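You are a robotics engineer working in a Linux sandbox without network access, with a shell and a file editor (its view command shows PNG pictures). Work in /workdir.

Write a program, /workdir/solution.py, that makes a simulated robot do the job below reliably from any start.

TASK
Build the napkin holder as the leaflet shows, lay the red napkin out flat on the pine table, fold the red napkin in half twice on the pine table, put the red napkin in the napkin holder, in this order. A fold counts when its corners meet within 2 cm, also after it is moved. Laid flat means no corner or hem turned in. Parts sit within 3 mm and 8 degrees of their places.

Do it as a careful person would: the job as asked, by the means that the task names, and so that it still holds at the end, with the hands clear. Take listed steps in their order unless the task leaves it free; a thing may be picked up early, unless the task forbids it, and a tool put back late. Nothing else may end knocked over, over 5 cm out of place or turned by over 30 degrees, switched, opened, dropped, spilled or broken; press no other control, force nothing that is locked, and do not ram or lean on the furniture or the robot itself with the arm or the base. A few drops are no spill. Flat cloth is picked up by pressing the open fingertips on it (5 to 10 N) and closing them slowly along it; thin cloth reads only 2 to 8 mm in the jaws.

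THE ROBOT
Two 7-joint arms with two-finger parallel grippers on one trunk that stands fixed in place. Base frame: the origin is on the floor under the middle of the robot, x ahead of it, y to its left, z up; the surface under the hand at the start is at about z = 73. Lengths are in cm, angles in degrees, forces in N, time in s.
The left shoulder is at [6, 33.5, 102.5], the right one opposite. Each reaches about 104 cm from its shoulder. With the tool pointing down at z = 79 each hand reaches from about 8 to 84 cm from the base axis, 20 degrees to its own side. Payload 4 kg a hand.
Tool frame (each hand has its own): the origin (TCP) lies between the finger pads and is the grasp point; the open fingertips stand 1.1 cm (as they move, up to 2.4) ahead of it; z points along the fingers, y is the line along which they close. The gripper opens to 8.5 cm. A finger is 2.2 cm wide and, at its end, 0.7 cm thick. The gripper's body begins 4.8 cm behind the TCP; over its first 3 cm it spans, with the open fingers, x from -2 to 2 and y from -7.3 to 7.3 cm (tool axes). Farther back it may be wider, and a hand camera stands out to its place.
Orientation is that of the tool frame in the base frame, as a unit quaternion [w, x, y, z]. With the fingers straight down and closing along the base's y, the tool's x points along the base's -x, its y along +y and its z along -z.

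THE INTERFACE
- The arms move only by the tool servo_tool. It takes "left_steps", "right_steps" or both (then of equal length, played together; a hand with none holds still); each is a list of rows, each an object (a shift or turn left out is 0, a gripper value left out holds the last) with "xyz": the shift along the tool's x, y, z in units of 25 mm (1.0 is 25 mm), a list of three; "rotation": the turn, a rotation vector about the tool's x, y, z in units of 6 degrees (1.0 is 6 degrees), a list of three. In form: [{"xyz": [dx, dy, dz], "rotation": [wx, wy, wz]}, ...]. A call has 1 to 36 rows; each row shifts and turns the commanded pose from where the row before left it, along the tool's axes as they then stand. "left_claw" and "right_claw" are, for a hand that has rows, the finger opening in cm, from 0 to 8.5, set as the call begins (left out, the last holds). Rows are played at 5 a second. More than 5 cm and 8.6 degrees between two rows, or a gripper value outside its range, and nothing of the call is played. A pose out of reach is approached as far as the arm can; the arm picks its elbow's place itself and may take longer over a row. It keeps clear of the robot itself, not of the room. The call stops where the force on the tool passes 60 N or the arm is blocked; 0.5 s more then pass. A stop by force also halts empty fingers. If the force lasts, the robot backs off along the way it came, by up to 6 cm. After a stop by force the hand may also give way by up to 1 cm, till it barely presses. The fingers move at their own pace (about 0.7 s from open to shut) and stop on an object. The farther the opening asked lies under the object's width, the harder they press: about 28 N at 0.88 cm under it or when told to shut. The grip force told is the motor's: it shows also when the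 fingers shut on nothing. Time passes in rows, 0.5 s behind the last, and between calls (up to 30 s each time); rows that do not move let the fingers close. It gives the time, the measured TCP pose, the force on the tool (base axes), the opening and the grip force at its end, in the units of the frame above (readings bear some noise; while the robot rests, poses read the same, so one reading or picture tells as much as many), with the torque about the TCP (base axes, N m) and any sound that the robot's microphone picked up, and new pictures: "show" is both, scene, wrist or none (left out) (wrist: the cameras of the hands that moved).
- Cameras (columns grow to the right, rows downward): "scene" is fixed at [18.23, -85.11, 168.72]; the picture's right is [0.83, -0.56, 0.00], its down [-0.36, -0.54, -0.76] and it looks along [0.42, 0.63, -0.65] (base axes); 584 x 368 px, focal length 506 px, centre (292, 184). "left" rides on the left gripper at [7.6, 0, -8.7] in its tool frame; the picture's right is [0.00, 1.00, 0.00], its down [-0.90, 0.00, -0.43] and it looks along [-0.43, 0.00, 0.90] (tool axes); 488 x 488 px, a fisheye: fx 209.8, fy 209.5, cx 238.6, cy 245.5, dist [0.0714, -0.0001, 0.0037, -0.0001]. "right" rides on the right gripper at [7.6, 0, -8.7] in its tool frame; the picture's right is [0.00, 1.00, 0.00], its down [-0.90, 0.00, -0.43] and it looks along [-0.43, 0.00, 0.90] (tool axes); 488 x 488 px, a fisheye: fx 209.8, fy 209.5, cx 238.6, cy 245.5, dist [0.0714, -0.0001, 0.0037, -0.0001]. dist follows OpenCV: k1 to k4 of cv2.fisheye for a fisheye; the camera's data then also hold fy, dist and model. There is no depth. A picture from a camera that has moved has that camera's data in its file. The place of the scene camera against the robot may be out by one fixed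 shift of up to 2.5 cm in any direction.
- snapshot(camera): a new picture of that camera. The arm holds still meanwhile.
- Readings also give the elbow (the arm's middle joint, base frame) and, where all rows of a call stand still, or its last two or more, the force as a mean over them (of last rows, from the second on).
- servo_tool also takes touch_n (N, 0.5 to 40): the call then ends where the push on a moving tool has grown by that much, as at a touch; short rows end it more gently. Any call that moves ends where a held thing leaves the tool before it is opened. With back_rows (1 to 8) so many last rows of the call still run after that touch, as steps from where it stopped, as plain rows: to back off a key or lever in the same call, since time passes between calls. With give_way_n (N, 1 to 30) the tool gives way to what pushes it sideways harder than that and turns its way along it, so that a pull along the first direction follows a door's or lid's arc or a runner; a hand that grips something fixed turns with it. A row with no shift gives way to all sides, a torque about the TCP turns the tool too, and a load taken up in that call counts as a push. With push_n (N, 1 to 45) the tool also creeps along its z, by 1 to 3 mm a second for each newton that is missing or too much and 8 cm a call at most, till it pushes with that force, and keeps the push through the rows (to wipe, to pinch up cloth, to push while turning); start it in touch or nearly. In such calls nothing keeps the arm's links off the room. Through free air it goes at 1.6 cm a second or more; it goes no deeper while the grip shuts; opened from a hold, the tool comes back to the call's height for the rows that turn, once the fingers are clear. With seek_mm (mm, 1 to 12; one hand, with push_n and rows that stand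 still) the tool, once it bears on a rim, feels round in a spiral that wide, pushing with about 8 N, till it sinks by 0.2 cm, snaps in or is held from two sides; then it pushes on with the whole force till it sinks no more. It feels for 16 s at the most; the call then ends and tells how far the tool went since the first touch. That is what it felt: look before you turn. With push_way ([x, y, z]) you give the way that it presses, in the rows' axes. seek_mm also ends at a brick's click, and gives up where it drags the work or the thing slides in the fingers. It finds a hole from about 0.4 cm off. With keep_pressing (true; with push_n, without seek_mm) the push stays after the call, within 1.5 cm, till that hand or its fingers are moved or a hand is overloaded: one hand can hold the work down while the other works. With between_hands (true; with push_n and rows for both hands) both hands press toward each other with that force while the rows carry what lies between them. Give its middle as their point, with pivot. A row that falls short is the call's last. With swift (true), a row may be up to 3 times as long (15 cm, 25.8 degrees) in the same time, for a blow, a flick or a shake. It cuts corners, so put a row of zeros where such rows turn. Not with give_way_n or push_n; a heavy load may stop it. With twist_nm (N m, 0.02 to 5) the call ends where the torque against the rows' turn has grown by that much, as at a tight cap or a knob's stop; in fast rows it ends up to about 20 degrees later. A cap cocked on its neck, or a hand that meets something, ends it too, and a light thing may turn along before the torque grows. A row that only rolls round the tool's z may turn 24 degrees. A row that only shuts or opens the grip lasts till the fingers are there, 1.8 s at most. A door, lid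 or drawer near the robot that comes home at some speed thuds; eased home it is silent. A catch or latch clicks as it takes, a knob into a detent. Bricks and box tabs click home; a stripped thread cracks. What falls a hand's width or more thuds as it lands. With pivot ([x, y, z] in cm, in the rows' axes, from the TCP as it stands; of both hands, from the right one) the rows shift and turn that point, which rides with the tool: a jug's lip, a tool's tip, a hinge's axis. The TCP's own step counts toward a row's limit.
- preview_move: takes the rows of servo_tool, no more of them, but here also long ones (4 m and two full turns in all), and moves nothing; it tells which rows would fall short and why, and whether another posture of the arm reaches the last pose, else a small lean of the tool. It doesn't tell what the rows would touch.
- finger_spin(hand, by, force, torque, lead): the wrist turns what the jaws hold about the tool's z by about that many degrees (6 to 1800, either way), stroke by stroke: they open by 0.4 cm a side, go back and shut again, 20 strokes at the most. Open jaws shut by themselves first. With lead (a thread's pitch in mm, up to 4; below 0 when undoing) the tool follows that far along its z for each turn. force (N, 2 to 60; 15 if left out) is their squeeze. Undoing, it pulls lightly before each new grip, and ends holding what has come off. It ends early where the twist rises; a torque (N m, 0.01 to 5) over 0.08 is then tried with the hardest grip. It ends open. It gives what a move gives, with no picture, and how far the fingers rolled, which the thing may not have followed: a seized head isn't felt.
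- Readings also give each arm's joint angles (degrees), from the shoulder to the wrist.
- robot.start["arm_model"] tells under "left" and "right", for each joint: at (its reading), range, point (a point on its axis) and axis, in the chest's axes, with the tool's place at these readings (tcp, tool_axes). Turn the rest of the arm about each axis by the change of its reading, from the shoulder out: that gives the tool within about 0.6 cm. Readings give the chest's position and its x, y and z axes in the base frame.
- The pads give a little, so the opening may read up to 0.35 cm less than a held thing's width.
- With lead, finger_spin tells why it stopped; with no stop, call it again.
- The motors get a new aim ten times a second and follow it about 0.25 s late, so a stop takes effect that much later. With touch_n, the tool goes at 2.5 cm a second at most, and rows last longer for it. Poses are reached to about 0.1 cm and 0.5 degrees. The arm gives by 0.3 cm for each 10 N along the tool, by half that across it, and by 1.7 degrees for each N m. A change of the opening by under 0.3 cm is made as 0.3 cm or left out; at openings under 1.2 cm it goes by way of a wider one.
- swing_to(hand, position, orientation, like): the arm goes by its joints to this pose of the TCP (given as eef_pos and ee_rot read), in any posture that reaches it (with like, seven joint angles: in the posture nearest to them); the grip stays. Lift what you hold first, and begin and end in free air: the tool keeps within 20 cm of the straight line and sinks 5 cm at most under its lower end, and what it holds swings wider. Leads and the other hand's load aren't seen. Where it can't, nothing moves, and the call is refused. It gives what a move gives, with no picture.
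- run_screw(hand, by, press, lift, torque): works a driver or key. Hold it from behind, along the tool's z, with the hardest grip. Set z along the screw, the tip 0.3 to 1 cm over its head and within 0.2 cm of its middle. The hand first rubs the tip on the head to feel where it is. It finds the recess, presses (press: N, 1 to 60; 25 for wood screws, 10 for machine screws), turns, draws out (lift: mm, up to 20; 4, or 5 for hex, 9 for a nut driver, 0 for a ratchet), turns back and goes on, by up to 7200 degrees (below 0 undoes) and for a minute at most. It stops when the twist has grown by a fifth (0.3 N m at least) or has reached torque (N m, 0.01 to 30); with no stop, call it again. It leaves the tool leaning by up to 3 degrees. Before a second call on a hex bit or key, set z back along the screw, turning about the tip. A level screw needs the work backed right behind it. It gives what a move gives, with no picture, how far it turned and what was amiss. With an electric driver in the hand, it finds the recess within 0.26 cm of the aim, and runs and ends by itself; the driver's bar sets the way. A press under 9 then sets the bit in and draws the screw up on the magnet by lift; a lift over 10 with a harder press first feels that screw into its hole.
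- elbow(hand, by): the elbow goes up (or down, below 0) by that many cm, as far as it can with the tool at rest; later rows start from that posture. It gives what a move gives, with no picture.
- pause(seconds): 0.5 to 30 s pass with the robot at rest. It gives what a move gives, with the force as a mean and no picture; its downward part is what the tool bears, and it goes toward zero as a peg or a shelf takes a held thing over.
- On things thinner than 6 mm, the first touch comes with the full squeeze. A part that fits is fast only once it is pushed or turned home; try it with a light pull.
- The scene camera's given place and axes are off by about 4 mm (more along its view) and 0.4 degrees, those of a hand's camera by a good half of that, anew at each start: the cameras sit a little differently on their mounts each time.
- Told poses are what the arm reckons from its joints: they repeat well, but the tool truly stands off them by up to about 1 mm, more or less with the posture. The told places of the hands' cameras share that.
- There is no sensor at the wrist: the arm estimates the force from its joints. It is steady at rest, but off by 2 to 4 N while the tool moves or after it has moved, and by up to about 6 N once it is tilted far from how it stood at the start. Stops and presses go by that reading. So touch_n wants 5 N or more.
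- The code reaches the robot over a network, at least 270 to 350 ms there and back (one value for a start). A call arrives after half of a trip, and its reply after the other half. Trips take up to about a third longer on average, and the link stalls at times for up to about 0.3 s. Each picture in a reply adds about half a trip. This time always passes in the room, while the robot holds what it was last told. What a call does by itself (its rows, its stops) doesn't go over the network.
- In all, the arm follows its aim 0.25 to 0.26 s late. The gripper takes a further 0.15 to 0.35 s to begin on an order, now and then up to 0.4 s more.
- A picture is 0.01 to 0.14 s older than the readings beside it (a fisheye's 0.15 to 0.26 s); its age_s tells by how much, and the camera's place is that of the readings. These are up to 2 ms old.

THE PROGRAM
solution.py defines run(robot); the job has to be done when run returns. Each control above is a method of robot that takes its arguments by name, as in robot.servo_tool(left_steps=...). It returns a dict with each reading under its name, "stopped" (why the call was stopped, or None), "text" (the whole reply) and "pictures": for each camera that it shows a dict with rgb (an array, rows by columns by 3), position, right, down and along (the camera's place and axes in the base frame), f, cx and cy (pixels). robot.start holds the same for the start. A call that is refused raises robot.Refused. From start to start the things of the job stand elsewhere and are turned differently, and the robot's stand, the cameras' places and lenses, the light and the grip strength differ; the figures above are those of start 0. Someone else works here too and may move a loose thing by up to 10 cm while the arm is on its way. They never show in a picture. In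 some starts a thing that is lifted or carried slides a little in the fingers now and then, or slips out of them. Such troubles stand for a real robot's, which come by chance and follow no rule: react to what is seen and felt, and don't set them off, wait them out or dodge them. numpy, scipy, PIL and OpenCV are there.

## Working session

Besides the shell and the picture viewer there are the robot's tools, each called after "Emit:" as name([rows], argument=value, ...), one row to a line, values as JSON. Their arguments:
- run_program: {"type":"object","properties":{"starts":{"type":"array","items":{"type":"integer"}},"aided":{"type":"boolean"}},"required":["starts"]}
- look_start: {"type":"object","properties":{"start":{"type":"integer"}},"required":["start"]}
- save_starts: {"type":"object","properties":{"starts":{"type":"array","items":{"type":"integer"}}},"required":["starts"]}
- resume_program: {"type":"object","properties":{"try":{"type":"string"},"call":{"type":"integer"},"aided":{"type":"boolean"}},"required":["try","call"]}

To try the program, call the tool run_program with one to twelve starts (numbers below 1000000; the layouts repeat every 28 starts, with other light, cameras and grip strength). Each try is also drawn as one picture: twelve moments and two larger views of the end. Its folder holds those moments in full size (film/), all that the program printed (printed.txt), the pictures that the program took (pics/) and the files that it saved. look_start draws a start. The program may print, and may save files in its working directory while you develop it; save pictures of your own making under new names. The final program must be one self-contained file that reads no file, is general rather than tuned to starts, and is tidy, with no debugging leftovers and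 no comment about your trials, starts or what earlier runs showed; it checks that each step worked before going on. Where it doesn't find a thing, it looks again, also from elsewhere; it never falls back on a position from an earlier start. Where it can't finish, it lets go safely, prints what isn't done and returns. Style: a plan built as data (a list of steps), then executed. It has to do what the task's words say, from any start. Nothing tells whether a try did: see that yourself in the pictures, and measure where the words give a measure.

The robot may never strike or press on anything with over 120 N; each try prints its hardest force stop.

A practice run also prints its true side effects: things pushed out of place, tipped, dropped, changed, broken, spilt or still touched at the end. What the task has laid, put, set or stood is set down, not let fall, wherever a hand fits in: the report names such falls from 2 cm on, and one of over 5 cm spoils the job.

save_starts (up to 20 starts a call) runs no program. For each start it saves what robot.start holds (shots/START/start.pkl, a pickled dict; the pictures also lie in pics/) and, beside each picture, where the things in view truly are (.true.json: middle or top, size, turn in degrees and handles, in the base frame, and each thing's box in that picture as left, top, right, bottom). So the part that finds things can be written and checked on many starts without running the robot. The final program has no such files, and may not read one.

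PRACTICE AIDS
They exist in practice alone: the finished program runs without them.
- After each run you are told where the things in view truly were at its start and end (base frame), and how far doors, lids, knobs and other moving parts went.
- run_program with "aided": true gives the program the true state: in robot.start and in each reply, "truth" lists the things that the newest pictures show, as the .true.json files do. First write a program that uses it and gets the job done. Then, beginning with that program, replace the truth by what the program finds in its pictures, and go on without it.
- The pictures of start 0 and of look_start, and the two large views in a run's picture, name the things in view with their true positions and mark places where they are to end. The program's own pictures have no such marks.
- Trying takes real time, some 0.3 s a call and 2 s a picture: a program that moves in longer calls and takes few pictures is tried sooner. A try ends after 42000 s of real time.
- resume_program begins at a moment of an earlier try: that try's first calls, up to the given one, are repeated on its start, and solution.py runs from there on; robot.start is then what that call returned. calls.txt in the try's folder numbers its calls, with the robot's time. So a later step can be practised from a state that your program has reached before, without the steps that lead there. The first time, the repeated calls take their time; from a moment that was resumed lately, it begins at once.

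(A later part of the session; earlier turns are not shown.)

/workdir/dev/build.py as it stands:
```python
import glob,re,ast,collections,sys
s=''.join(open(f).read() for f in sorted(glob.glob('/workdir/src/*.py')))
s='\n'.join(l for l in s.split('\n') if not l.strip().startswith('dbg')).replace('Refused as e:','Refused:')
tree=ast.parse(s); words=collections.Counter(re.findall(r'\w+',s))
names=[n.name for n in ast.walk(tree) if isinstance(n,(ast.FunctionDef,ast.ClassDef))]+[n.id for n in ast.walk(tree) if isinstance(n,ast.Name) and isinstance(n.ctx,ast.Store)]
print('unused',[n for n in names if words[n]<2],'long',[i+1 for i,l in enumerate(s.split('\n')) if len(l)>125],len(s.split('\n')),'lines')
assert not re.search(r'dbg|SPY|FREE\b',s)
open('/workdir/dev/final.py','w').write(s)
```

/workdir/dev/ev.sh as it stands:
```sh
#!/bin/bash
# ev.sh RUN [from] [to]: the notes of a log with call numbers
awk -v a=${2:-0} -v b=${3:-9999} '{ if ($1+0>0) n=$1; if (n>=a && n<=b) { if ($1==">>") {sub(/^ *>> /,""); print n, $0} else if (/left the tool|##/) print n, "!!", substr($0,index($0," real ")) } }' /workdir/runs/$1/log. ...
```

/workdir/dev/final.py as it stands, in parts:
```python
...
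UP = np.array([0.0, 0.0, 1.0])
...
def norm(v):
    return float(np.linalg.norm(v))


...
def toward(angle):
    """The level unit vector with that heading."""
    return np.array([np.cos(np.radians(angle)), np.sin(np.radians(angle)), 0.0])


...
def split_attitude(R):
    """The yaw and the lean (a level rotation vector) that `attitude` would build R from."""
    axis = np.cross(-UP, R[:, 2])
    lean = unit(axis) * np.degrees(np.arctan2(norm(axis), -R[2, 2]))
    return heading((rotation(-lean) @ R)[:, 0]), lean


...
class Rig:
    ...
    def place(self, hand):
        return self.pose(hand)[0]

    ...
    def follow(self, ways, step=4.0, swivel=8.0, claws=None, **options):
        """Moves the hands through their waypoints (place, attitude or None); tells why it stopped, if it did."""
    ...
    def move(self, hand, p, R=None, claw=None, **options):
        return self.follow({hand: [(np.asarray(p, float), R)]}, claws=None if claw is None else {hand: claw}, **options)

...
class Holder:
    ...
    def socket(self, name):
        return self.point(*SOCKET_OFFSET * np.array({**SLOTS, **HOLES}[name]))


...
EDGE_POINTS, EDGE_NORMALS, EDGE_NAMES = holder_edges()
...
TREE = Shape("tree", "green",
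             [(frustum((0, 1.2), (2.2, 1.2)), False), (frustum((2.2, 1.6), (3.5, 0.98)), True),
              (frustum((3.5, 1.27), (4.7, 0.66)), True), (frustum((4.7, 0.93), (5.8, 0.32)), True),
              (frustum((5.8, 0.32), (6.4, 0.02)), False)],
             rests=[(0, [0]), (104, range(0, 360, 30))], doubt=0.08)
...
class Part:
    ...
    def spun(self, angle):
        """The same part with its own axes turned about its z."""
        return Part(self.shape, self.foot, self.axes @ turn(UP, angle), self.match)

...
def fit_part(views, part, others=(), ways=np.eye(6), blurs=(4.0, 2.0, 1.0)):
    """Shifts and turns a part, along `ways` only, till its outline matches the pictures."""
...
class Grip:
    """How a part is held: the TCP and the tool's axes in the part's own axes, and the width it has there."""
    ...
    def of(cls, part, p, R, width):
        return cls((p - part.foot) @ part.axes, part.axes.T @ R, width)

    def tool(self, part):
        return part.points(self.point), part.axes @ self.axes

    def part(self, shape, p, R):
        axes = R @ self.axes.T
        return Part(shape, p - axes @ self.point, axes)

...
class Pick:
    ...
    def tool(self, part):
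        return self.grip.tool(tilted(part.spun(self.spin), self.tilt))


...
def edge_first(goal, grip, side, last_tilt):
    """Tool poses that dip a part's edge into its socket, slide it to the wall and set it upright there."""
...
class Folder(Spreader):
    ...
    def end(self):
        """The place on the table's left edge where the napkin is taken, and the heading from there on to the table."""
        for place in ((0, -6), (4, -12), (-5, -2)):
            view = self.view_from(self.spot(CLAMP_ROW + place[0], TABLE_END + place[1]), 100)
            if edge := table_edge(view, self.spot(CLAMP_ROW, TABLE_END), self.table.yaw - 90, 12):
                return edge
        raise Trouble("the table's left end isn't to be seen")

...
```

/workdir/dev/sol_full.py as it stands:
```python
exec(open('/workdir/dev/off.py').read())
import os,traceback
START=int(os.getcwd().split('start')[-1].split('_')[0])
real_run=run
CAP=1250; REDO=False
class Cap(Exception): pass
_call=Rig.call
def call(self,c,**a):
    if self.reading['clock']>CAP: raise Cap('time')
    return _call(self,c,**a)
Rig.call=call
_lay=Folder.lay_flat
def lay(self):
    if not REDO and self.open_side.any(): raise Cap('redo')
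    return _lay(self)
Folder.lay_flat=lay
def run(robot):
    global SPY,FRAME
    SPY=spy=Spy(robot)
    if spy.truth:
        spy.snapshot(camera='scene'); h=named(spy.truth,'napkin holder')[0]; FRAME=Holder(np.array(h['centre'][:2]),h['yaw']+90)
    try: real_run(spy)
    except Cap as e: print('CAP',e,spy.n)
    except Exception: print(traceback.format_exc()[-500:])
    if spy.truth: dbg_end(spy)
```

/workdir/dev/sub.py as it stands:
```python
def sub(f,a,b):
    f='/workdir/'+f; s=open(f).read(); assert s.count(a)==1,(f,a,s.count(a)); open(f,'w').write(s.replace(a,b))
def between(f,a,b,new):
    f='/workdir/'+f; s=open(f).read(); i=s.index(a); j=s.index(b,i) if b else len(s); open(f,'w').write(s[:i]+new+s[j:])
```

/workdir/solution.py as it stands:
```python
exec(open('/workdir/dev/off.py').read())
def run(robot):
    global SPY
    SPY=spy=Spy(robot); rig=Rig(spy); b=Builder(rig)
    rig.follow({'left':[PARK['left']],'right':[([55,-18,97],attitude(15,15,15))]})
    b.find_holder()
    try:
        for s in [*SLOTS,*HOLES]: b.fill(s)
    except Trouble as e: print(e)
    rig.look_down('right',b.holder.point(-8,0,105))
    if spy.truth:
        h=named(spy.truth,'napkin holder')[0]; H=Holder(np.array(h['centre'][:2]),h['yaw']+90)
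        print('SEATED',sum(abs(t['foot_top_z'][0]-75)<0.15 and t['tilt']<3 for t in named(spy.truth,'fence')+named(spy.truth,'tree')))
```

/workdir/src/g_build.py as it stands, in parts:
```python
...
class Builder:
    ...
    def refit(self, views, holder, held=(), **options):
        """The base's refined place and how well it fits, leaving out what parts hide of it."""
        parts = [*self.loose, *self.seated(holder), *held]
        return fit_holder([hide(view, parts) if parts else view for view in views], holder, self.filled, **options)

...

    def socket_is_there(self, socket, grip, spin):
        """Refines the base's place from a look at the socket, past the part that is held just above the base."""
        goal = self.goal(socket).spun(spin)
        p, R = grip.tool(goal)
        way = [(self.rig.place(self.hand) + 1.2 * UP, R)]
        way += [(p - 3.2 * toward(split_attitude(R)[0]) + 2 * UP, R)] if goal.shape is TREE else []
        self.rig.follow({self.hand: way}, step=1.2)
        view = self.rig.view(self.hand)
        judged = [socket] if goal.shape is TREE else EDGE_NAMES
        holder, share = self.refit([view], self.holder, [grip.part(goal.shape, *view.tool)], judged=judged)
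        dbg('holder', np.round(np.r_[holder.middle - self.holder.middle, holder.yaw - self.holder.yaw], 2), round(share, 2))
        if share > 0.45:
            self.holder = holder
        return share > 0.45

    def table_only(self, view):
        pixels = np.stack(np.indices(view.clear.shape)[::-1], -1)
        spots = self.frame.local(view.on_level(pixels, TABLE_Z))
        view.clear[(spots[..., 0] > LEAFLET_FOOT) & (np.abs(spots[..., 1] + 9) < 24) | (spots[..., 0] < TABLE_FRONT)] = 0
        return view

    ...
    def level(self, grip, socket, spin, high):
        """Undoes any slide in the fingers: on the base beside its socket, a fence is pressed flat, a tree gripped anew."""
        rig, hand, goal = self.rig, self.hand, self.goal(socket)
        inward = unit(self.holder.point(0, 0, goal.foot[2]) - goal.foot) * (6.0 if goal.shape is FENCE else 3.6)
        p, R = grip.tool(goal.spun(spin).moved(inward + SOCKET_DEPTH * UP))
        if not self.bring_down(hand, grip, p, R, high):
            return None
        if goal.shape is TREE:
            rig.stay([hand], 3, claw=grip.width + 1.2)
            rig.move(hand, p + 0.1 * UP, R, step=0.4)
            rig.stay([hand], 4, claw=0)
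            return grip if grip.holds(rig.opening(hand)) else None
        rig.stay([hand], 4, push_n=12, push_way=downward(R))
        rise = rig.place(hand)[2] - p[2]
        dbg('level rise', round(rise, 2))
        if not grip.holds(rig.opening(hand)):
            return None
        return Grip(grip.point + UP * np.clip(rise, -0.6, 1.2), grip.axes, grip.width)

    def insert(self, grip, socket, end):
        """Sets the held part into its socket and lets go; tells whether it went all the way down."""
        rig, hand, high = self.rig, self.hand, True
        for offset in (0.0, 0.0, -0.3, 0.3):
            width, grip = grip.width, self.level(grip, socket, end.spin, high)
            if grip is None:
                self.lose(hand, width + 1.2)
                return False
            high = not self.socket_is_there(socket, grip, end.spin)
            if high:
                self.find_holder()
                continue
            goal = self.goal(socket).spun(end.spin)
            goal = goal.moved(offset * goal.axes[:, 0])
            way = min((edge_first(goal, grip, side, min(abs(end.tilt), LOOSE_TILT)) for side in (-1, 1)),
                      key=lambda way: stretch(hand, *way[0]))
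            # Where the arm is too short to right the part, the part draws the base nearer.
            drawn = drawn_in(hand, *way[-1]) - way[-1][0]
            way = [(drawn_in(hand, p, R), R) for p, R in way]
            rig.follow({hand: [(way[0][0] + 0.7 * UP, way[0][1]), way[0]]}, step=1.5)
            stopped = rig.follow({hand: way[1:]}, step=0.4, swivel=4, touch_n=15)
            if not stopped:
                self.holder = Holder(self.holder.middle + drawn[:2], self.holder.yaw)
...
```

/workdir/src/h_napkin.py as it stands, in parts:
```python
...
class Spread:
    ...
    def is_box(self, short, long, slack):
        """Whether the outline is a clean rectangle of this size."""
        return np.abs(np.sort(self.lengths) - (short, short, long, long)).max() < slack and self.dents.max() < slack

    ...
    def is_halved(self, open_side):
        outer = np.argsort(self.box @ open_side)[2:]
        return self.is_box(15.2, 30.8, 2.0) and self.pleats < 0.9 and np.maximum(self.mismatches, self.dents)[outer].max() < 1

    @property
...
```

```bash
cd /workdir; timeout 500 python dev/t_held.py 049 2>&1 | cut -c1-170 | tail -30; for s in 280 292 295 301; do grep -c "inserted" runs/049_start$s/log.txt; done
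```

```text
fence 12 plain 10 true [[0.16, 0.02, -0.1], [0.05, 0.07, 0.05]]
  fit err [-0.09  0.08 -0.29 -0.01]
  fit err [-0.18  0.11 -0.33  0.05]
  tilt [ -8.9   6.2 -17.    2. ] match [0.29 0.32 0.38]
049_start280 26 back 40 -0.01 w 8.5 true [0.31, 0.02, 0.05] 1 fit 0.11 0.4 | 0.04 -5 0.4 res -0.02
049_start295 89 right 0 0.06 w 8.5 true [0.31, 0.02, -0.09] 0 fit 0.0 0.38 | -0.12 -12 0.39 res 0.02
tree 17 plain 12 true [[0.04, 0.03, -0.28], [0.11, 0.04, 0.06]]
  fit err [ 0.09  0.06 -0.03  0.22]
  fit err [ 0.05  0.05 -0.05  0.15]
  tilt [4.8 1.7 2.  7. ] match [0.48 0.5  0.52]
049_start280 141 back left 30 0 w 8.5 true [0.38, 0.08, -0.23] 0 fit 0.3 0.45 | 0.31 -2 0.45 res 0.78
049_start280 152 back left 30 0 w 8.5 true [0.34, 0.1, -0.36] 0 fit 0.33 0.44 | 0.34 -1 0.44 res 0.18
049_start295 113 back left 30 0 w 8.5 true [0.32, -0.03, -0.36] 1 fit 0.26 0.4 | 0.31 -2 0.39 res 0.14
049_start295 137 back right 10 0 w 8.5 true [0.25, -0.08, -0.3] 1 fit 0.24 0.5 | 0.21 4 0.51 res 0.08
049_start301 142 back right 10 0 w 8.5 true [0.32, -0.03, -0.3] 0 fit 0.36 0.53 | 0.32 3 0.54 res 0.12
8
7
7
7
```

```bash
cd /workdir && python - <<'EOF'
exec(open('dev/sub.py').read())
sub('src/g_build.py','rig.move(hand, p + 0.1 * UP, R, step=0.4)\n            rig.stay','rig.move(hand, p, R, step=0.4)\n            rig.stay')
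between('src/g_build.py','    def socket_is_there','    def table_only','''    def aim(self, socket, grip, spin):
        """Looks past the held part at its socket. Refines the base's place and gives the grip as seen, or None."""
        goal = self.goal(socket).spun(spin)
        p, R = grip.tool(goal)
        way = [(self.rig.place(self.hand) + 1.2 * UP, R)]
        way += [(p - 3.2 * toward(split_attitude(R)[0]) + 2 * UP, R)] if goal.shape is TREE else []
        self.rig.follow({self.hand: way}, step=1.2)
        view = self.rig.view(self.hand)
        held = grip.part(goal.shape, *view.tool)
        holder, share = self.refit([view], self.holder, [held], judged=[socket] if goal.shape is TREE else EDGE_NAMES)
        dbg('holder', np.round(np.r_[holder.middle - self.holder.middle, holder.yaw - self.holder.yaw], 2), round(share, 2))
        if share < 0.45:
            return None
        if goal.shape is TREE:
            seen = fit_part([view], held, (), [np.r_[held.axes[:, 0], 0, 0, 0]], (4.0, 2.0, 1.0))
            held = seen if seen.match > 0.3 and norm(seen.foot - held.foot) < 0.7 else held
        self.holder = holder
        return Grip.of(held, *view.tool, grip.width)

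''')
sub('src/g_build.py','''            high = not self.socket_is_there(socket, grip, end.spin)
            if high:
''','''            seen = self.aim(socket, grip, end.spin)
            if high := seen is None:
''')
sub('src/g_build.py','edge_first(goal, grip, side, min','edge_first(goal, seen, side, min')
EOF
python dev/build.py && cp dev/final.py solution.py && wc solution.py
```

```text
unused [] long [1508] 2095 lines
  2094  12247 103468 solution.py
```

Emit:
run_program(starts=[1001,1002,1003,1004])

```text
start 1001: the program ran to its end; ended at 908 s after 426 calls; force stops 0; side effects: none; picture: runs/050_start1001/film.png
truly, at the start (base frame, cm): napkin holder middle [67.3, -12.4, 75.0], turned -93.0 degrees; long picket fence middle [78.5, -35.9, 76.3], turned -93.0 degrees; long picket fence middle [60.0, -38.8, 76.3], turned 99.0 degrees; long picket fence middle [68.1, -30.6, 76.3], turned 14.0 degrees; turned green tree middle [60.4, -47.9, 76.2], turned 126.0 degrees; turned green tree middle [73.2, -45.1, 76.2], turned -41.0 degrees; turned green tree middle [51.5, -29.5, 77.4], turned 177.0 degrees; turned green tree middle [45.4, -33.8, 76.2], turned -62.0 degrees; red napkin middle [72.4, 22.1, 74.4], its own corners [[74.2, 25.8, 73.1], [81.4, 22.2, 73.1], [74.0, 11.1, 73.1], [60.3, 29.7, 73.1]], 39% lying open; pine table top [63.0, -33.5, 73.0], turned -93.0 degrees; napkin holder top [67.3, -12.4, 75.8], turned -93.0 degrees; brown project board middle [66.8, -20.7, 73.6], turned -93.0 degrees; green t-shirt middle [73.7, -71.0, 76.3], its own corners (two of the hem, then the upper outer ends) [[67.2, -71.3, 73.1], [72.0, -71.1, 73.1], [76.6, -81.2, 73.1], [68.7, -63.4, 73.1]], the middle of its top edge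 [81.5, -72.8, 73.2], 19% lying open
truly, at the end (base frame, cm): napkin holder middle [66.1, -12.3, 75.0], turned -93.0 degrees; long picket fence middle [65.5, -23.5, 77.1], turned 177.0 degrees; long picket fence middle [66.8, -1.2, 77.1], turned 176.0 degrees; long picket fence middle [77.3, -13.0, 77.1], turned 86.0 degrees; turned green tree middle [78.0, -1.8, 78.2], turned -142.0 degrees; turned green tree middle [76.6, -24.2, 78.2], turned -23.0 degrees; turned green tree middle [54.3, -22.8, 78.2], turned -172.0 degrees; turned green tree middle [55.6, -0.5, 78.2], turned -25.0 degrees; red napkin middle [65.9, -11.5, 76.1], its own corners [[59.9, -3.8, 76.7], [59.3, -3.8, 76.5], [59.8, -3.3, 76.5], [59.7, -4.2, 76.7]], 25% lying open; pine table top [63.0, -33.5, 73.0], turned -93.0 degrees; napkin holder top [66.1, -12.3, 75.8], turned -93.0 degrees; brown project board middle [66.8, -20.7, 73.6], turned -93.0 degrees
All steps are done.

start 1002: the program ran to its end; ended at 793 s after 376 calls; force stops 0; side effects: none; picture: runs/050_start1002/film.png
truly, at the start (base frame, cm): napkin holder middle [72.1, -11.5, 75.0], turned -94.0 degrees; long picket fence middle [66.9, -38.8, 76.3], turned 118.0 degrees; long picket fence middle [78.9, -30.6, 76.3], turned -1.0 degrees; long picket fence middle [76.9, -46.9, 73.6], turned 162.0 degrees; turned green tree middle [73.8, -35.1, 77.4], turned -111.0 degrees; turned green tree middle [66.1, -46.8, 76.2], turned 56.0 degrees; turned green tree middle [54.0, -23.2, 76.2], turned 72.0 degrees; turned green tree middle [50.8, -31.0, 76.2], turned -42.0 degrees; red napkin middle [88.5, 22.4, 74.4], its own corners [[91.2, 25.4, 73.0], [95.7, 18.2, 73.4], [91.0, 9.9, 73.3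], [78.3, 32.1, 73.2]], 34% lying open; pine table top [67.3, -32.5, 73.0], turned -94.0 degrees; napkin holder top [72.1, -11.5, 75.8], turned -94.0 degrees; brown project board middle [71.4, -19.8, 73.6], turned -94.0 degrees
truly, at the end (base frame, cm): napkin holder middle [70.4, -12.1, 75.0], turned -93.0 degrees; long picket fence middle [71.0, -0.9, 77.1], turned 177.0 degrees; long picket fence middle [81.6, -12.8, 77.1], turned 87.0 degrees; long picket fence middle [69.8, -23.3, 77.1], turned -3.0 degrees; turned green tree middle [81.0, -23.9, 78.2], turned -91.0 degrees; turned green tree middle [59.8, -0.3, 78.2], turned 84.0 degrees; turned green tree middle [58.5, -22.7, 78.2], turned 86.0 degrees; turned green tree middle [82.2, -1.6, 78.2], turned -19.0 degrees; red napkin middle [70.3, -10.6, 76.3], its own corners [[62.7, -4.3, 76.3], [62.3, -4.1, 76.2], [62.5, -3.7, 75.9], [63.1, -4.6, 76.6]], 24% lying open; pine table top [67.3, -32.5, 73.0], turned -94.0 degrees; napkin holder top [70.4, -12.1, 75.8], turned -93.0 degrees; brown project board middle [71.4, -19.7, 73.6], turned -94.0 degrees
All steps are done.

start 1003: the program ran to its end; ended at 946 s after 437 calls; force stops 0; side effects: none; picture: runs/050_start1003/film.png
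truly, at the start (base frame, cm): napkin holder middle [65.8, -10.0, 75.0], turned -91.0 degrees; long picket fence middle [78.0, -32.9, 76.3], turned -91.0 degrees; long picket fence middle [59.6, -39.5, 76.3], turned 88.0 degrees; long picket fence middle [64.8, -29.0, 76.3], turned -45.0 degrees; turned green tree middle [71.7, -48.1, 74.3], turned 176.0 degrees; turned green tree middle [65.8, -36.5, 77.4], turned 177.0 degrees; turned green tree middle [49.2, -21.0, 76.2], turned -165.0 degrees; turned green tree middle [44.3, -27.8, 76.2], turned -78.0 degrees; red napkin middle [77.7, 34.3, 74.4], its own corners [[80.5, 36.0, 73.1], [84.8, 29.6, 73.1], [78.6, 23.9, 73.1], [69.4, 45.2, 73.1]], 34% lying open; pine table top [62.6, -28.8, 73.0], turned -91.0 degrees; napkin holder top [65.8, -10.0, 75.8], turned -91.0 degrees; brown project board middle [65.7, -18.3, 73.6], turned -91.0 degrees; green t-shirt middle [75.0, -65.8, 76.3], its own corners (two of the hem, then the upper outer ends) [[68.4, -66.4, 73.1], [73.3, -66.0, 73.1], [78.2, -75.8, 73.1], [69.6, -58.5, 73.1]], the middle of its top edge [82.8, -67.2, 73.2], 19% lying open
truly, at the end (base frame, cm): napkin holder middle [65.8, -10.3, 75.0], turned -91.0 degrees; long picket fence middle [65.6, -21.5, 77.1], turned 179.0 degrees; long picket fence middle [65.9, 0.9, 77.1], turned 179.0 degrees; long picket fence middle [77.0, -10.4, 77.1], turned 89.0 degrees; turned green tree middle [54.7, 1.0, 78.2], turned -50.0 degrees; turned green tree middle [77.1, 0.8, 78.2], turned -152.0 degrees; turned green tree middle [76.8, -21.6, 78.2], turned -158.0 degrees; turned green tree middle [54.4, -21.4, 78.2], turned -68.0 degrees; red napkin middle [65.4, -10.1, 76.1], its own corners [[59.5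, -2.1, 77.2], [59.2, -2.1, 76.0], [59.2, -1.8, 75.9], [60.1, -2.4, 76.9]], 25% lying open; pine table top [62.6, -28.8, 73.0], turned -91.0 degrees; napkin holder top [65.8, -10.3, 75.8], turned -91.0 degrees; brown project board middle [65.7, -18.3, 73.6], turned -91.0 degrees
All steps are done.

start 1004: the program ran to its end; ended at 769 s after 376 calls; force stops 0; side effects: none; picture: runs/050_start1004/film.png
truly, at the start (base frame, cm): napkin holder middle [68.2, -4.5, 75.0], turned -96.0 degrees; long picket fence middle [61.2, -39.1, 75.1], turned 159.0 degrees; long picket fence middle [76.2, -24.8, 76.3], turned -1.0 degrees; long picket fence middle [67.9, -27.4, 76.3], turned -96.0 degrees; turned green tree middle [64.2, -20.9, 77.4], turned 129.0 degrees; turned green tree middle [77.3, -33.5, 77.4], turned 65.0 degrees; turned green tree middle [45.5, -24.4, 76.2], turned 62.0 degrees; turned green tree middle [55.4, -22.5, 77.4], turned 26.0 degrees; red napkin middle [78.1, 29.7, 74.6], its own corners [[81.8, 33.1, 73.1], [86.1, 25.6, 75.0], [77.6, 20.3, 73.0], [69.1, 39.3, 73.1]], 32% lying open; pine table top [62.9, -25.3, 73.0], turned -96.0 degrees; napkin holder top [68.2, -4.5, 75.8], turned -96.0 degrees; brown project board middle [67.3, -12.7, 73.6], turned -96.0 degrees
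truly, at the end (base frame, cm): napkin holder middle [67.8, -4.6, 75.0], turned -97.0 degrees; long picket fence middle [69.2, 6.5, 77.1], turned 173.0 degrees; long picket fence middle [78.9, -6.0, 77.1], turned 83.0 degrees; long picket fence middle [66.4, -15.7, 77.1], turned 173.0 degrees; turned green tree middle [58.0, 7.9, 78.2], turned 94.0 degrees; turned green tree middle [80.3, 5.1, 78.2], turned 96.0 degrees; turned green tree middle [55.3, -14.4, 78.2], turned 77.0 degrees; turned green tree middle [77.6, -17.1, 78.2], turned 19.0 degrees; red napkin middle [68.4, -3.3, 76.1], its own corners [[61.1, 4.1, 76.4], [61.9, 4.1, 76.3], [61.6, 4.1, 76.3], [61.2, 3.9, 76.7]], 26% lying open; pine table top [62.9, -25.3, 73.0], turned -96.0 degrees; napkin holder top [67.8, -4.6, 75.8], turned -97.0 degrees; brown project board middle [67.3, -12.7, 73.6], turned -96.0 degrees; green t-shirt middle [71.7, -63.3, 76.3], its own corners (two of the hem, then the upper outer ends) [[65.1, -63.3, 73.1], [70.0, -63.3, 73.1], [74.0, -73.6, 73.1], [67.1, -55.5, 73.1]], the middle of its top edge [79.4, -65.5, 73.2], 19% lying open
All steps are done.
```

View /workdir/runs/050_start1002/film.png

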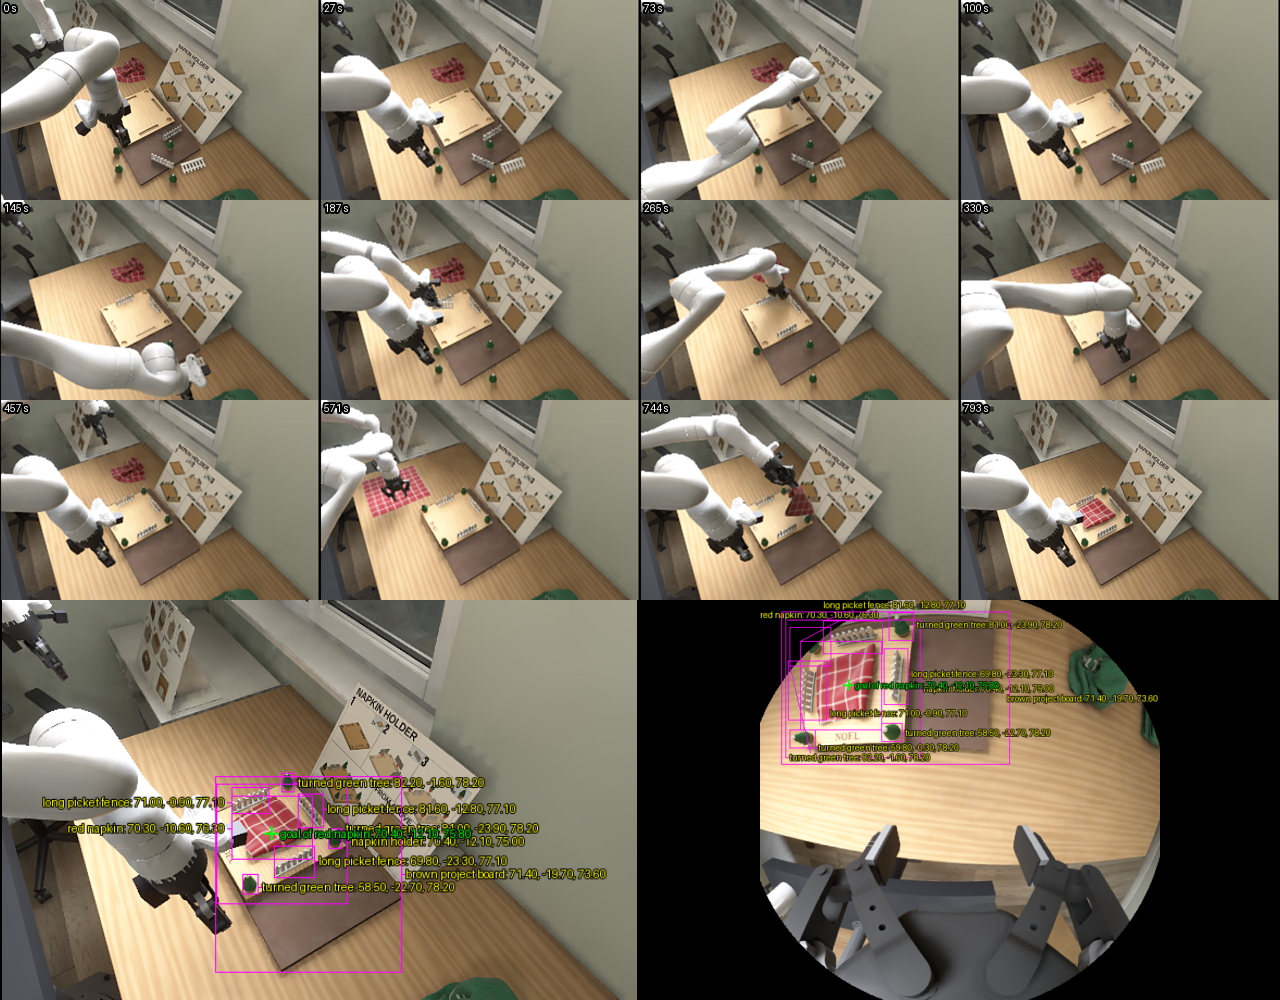

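```bash
cd /workdir; cp solution.py dev/final_v1.py; ls runs/050_start1002; ls runs/050_start1002/pics | wc -l; ls runs/050_start1002/pics | tail -4; tail -5 runs/050_start1002/calls.txt | cut -c1-200; sed -n 1508p dev/final.py; df -h /workdir | tail -1; du -sh runs
```

```text
calls.txt
film
film.png
pics
printed.txt
solution.py
180
423_right.json
423_right.png
425_right.json
425_right.png
372 787.9 s servo_tool
373 788.2 s snapshot
374 789.8 s servo_tool
375 790.1 s snapshot
376 792.7 s servo_tool
        return self.is_box(15.2, 30.8, 2.0) and self.pleats < 0.9 and np.maximum(self.mismatches, self.dents)[outer].max() < 1
/dev/vda        252G   11G   72G  13% /
8.5G	runs
```

```bash
cd /workdir && python - <<'EOF'
exec(open('dev/sub.py').read())
sub('src/h_napkin.py','''        outer = np.argsort(self.box @ open_side)[2:]
        return self.is_box(15.2, 30.8, 2.0) and self.pleats < 0.9 and np.maximum(self.mismatches, self.dents)[outer].max() < 1
''','''        at_open_side = np.maximum(self.mismatches, self.dents)[np.argsort(self.box @ open_side)[2:]]
        return self.is_box(15.2, 30.8, 2.0) and self.pleats < 0.9 and at_open_side.max() < 1.0
''')
EOF
cp dev/sol_full.py solution.py; bash dev/ev.sh 046_start3 1000 1300 | cut -c1-150 | head -30
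```

```text
1000 pinched [0.2, 0.12]
1009 look 1009 0.51 top 75.0 err [13.7, 4.5, 27.3, 13.7] box [16.2 30.7 13.7 30.9] [0.7 0.9 0.3 0.9] short 9.5
1009 F1 1009 0-3 3.4 1.4 -0.2 | 1-2 -0.4 0.6 0.3 top 75.0 w [8.52, 3.52]
1009 STEP lay the napkin out flat
1011 look 1011 0.51 top 75.0 err [13.7, 4.5, 27.3, 13.7] box [16.3 30.9 13.7 30.9] [0.7 0.9 0.4 0.8] short 9.5
1014 lies 229 0.99
1020 pinched [0.24, 0.68]
1025 band 1.0 1.0 29.0
1031 look 1031 0.79 top 73.8 err [11.6, 7.4, 0.0, 0.7] box [22.3 30.9 25.2 30.4] [0.6 0.4 0.5 0.4] short 4.6
1034 lies 305 1.0
1044 look 1044 1.0 top 73.8 err [0.3, 0.1, 0.1, 0.6] box [30.9 30.8 30.9 31. ] [0.4 0.3 0.3 0.4] short 0.6
1044 STEP fold the napkin in half
1046 !!  real 6301  | r [49.95, 20.06, 88.22] w 4.44 g 0.0 F [-1.1, 0.3, 0.3] j [47, 64, -13, 30, 12, 87, 22] ## right hand out of
1047 STEP lay the napkin out flat
1050 look 1050 1.0 top 73.8 err [0.3, 0.1, 0.1, 0.6] box [30.9 30.9 30.9 31. ] [0.4 0.2 0.3 0.4] short 0.6
1050 STEP fold the napkin in half
1052 !!  real 6327  | r [49.78, 19.93, 88.29] w 4.44 g 0.0 F [-0.9, 0.4, -1.0] j [47, 63, -13, 33, 12, 85, 21] ## right hand out o
1053 STEP lay the napkin out flat
1056 look 1056 1.0 top 73.8 err [0.3, 0.1, 0.1, 0.6] box [30.9 30.9 31.  31. ] [0.4 0.3 0.3 0.4] short 0.6
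1056 STEP fold the napkin in half
1058 !!  real 6354  | r [49.78, 19.42, 88.41] w 4.44 g 0.1 F [-1.3, -0.3, -0.3] j [46, 62, -15, 35, 13, 84, 20] ## right hand out 
1059 STEP lay the napkin out flat
1062 look 1062 1.0 top 73.8 err [0.3, 0.1, 0.1, 0.6] box [30.9 30.8 30.9 31. ] [0.4 0.3 0.3 0.4] short 0.6
1062 STEP fold the napkin in half
1064 !!  real 6383  | r [49.88, 19.3, 88.25] w 4.44 g 0.0 F [-0.6, 1.1, -1.0] j [46, 62, -15, 35, 14, 84, 20] ## right hand out of
1065 STEP lay the napkin out flat
1068 look 1068 1.0 top 73.8 err [0.3, 0.1, 0.1, 0.6] box [30.8 30.8 30.9 31. ] [0.4 0.3 0.3 0.4] short 0.6
1070 look 1070 1.0 top 73.8 err [0.3, 0.1, 0.1, 0.6] box [30.9 30.9 30.9 30.9] [0.4 0.3 0.3 0.4] short 0.6
1072 look 1072 1.0 top 73.8 err [0.3, 0.1, 0.1, 0.6] box [30.9 30.9 30.9 31. ] [0.5 0.3 0.4 0.4] short 0.6
1072 STEP fold the napkin in half
```

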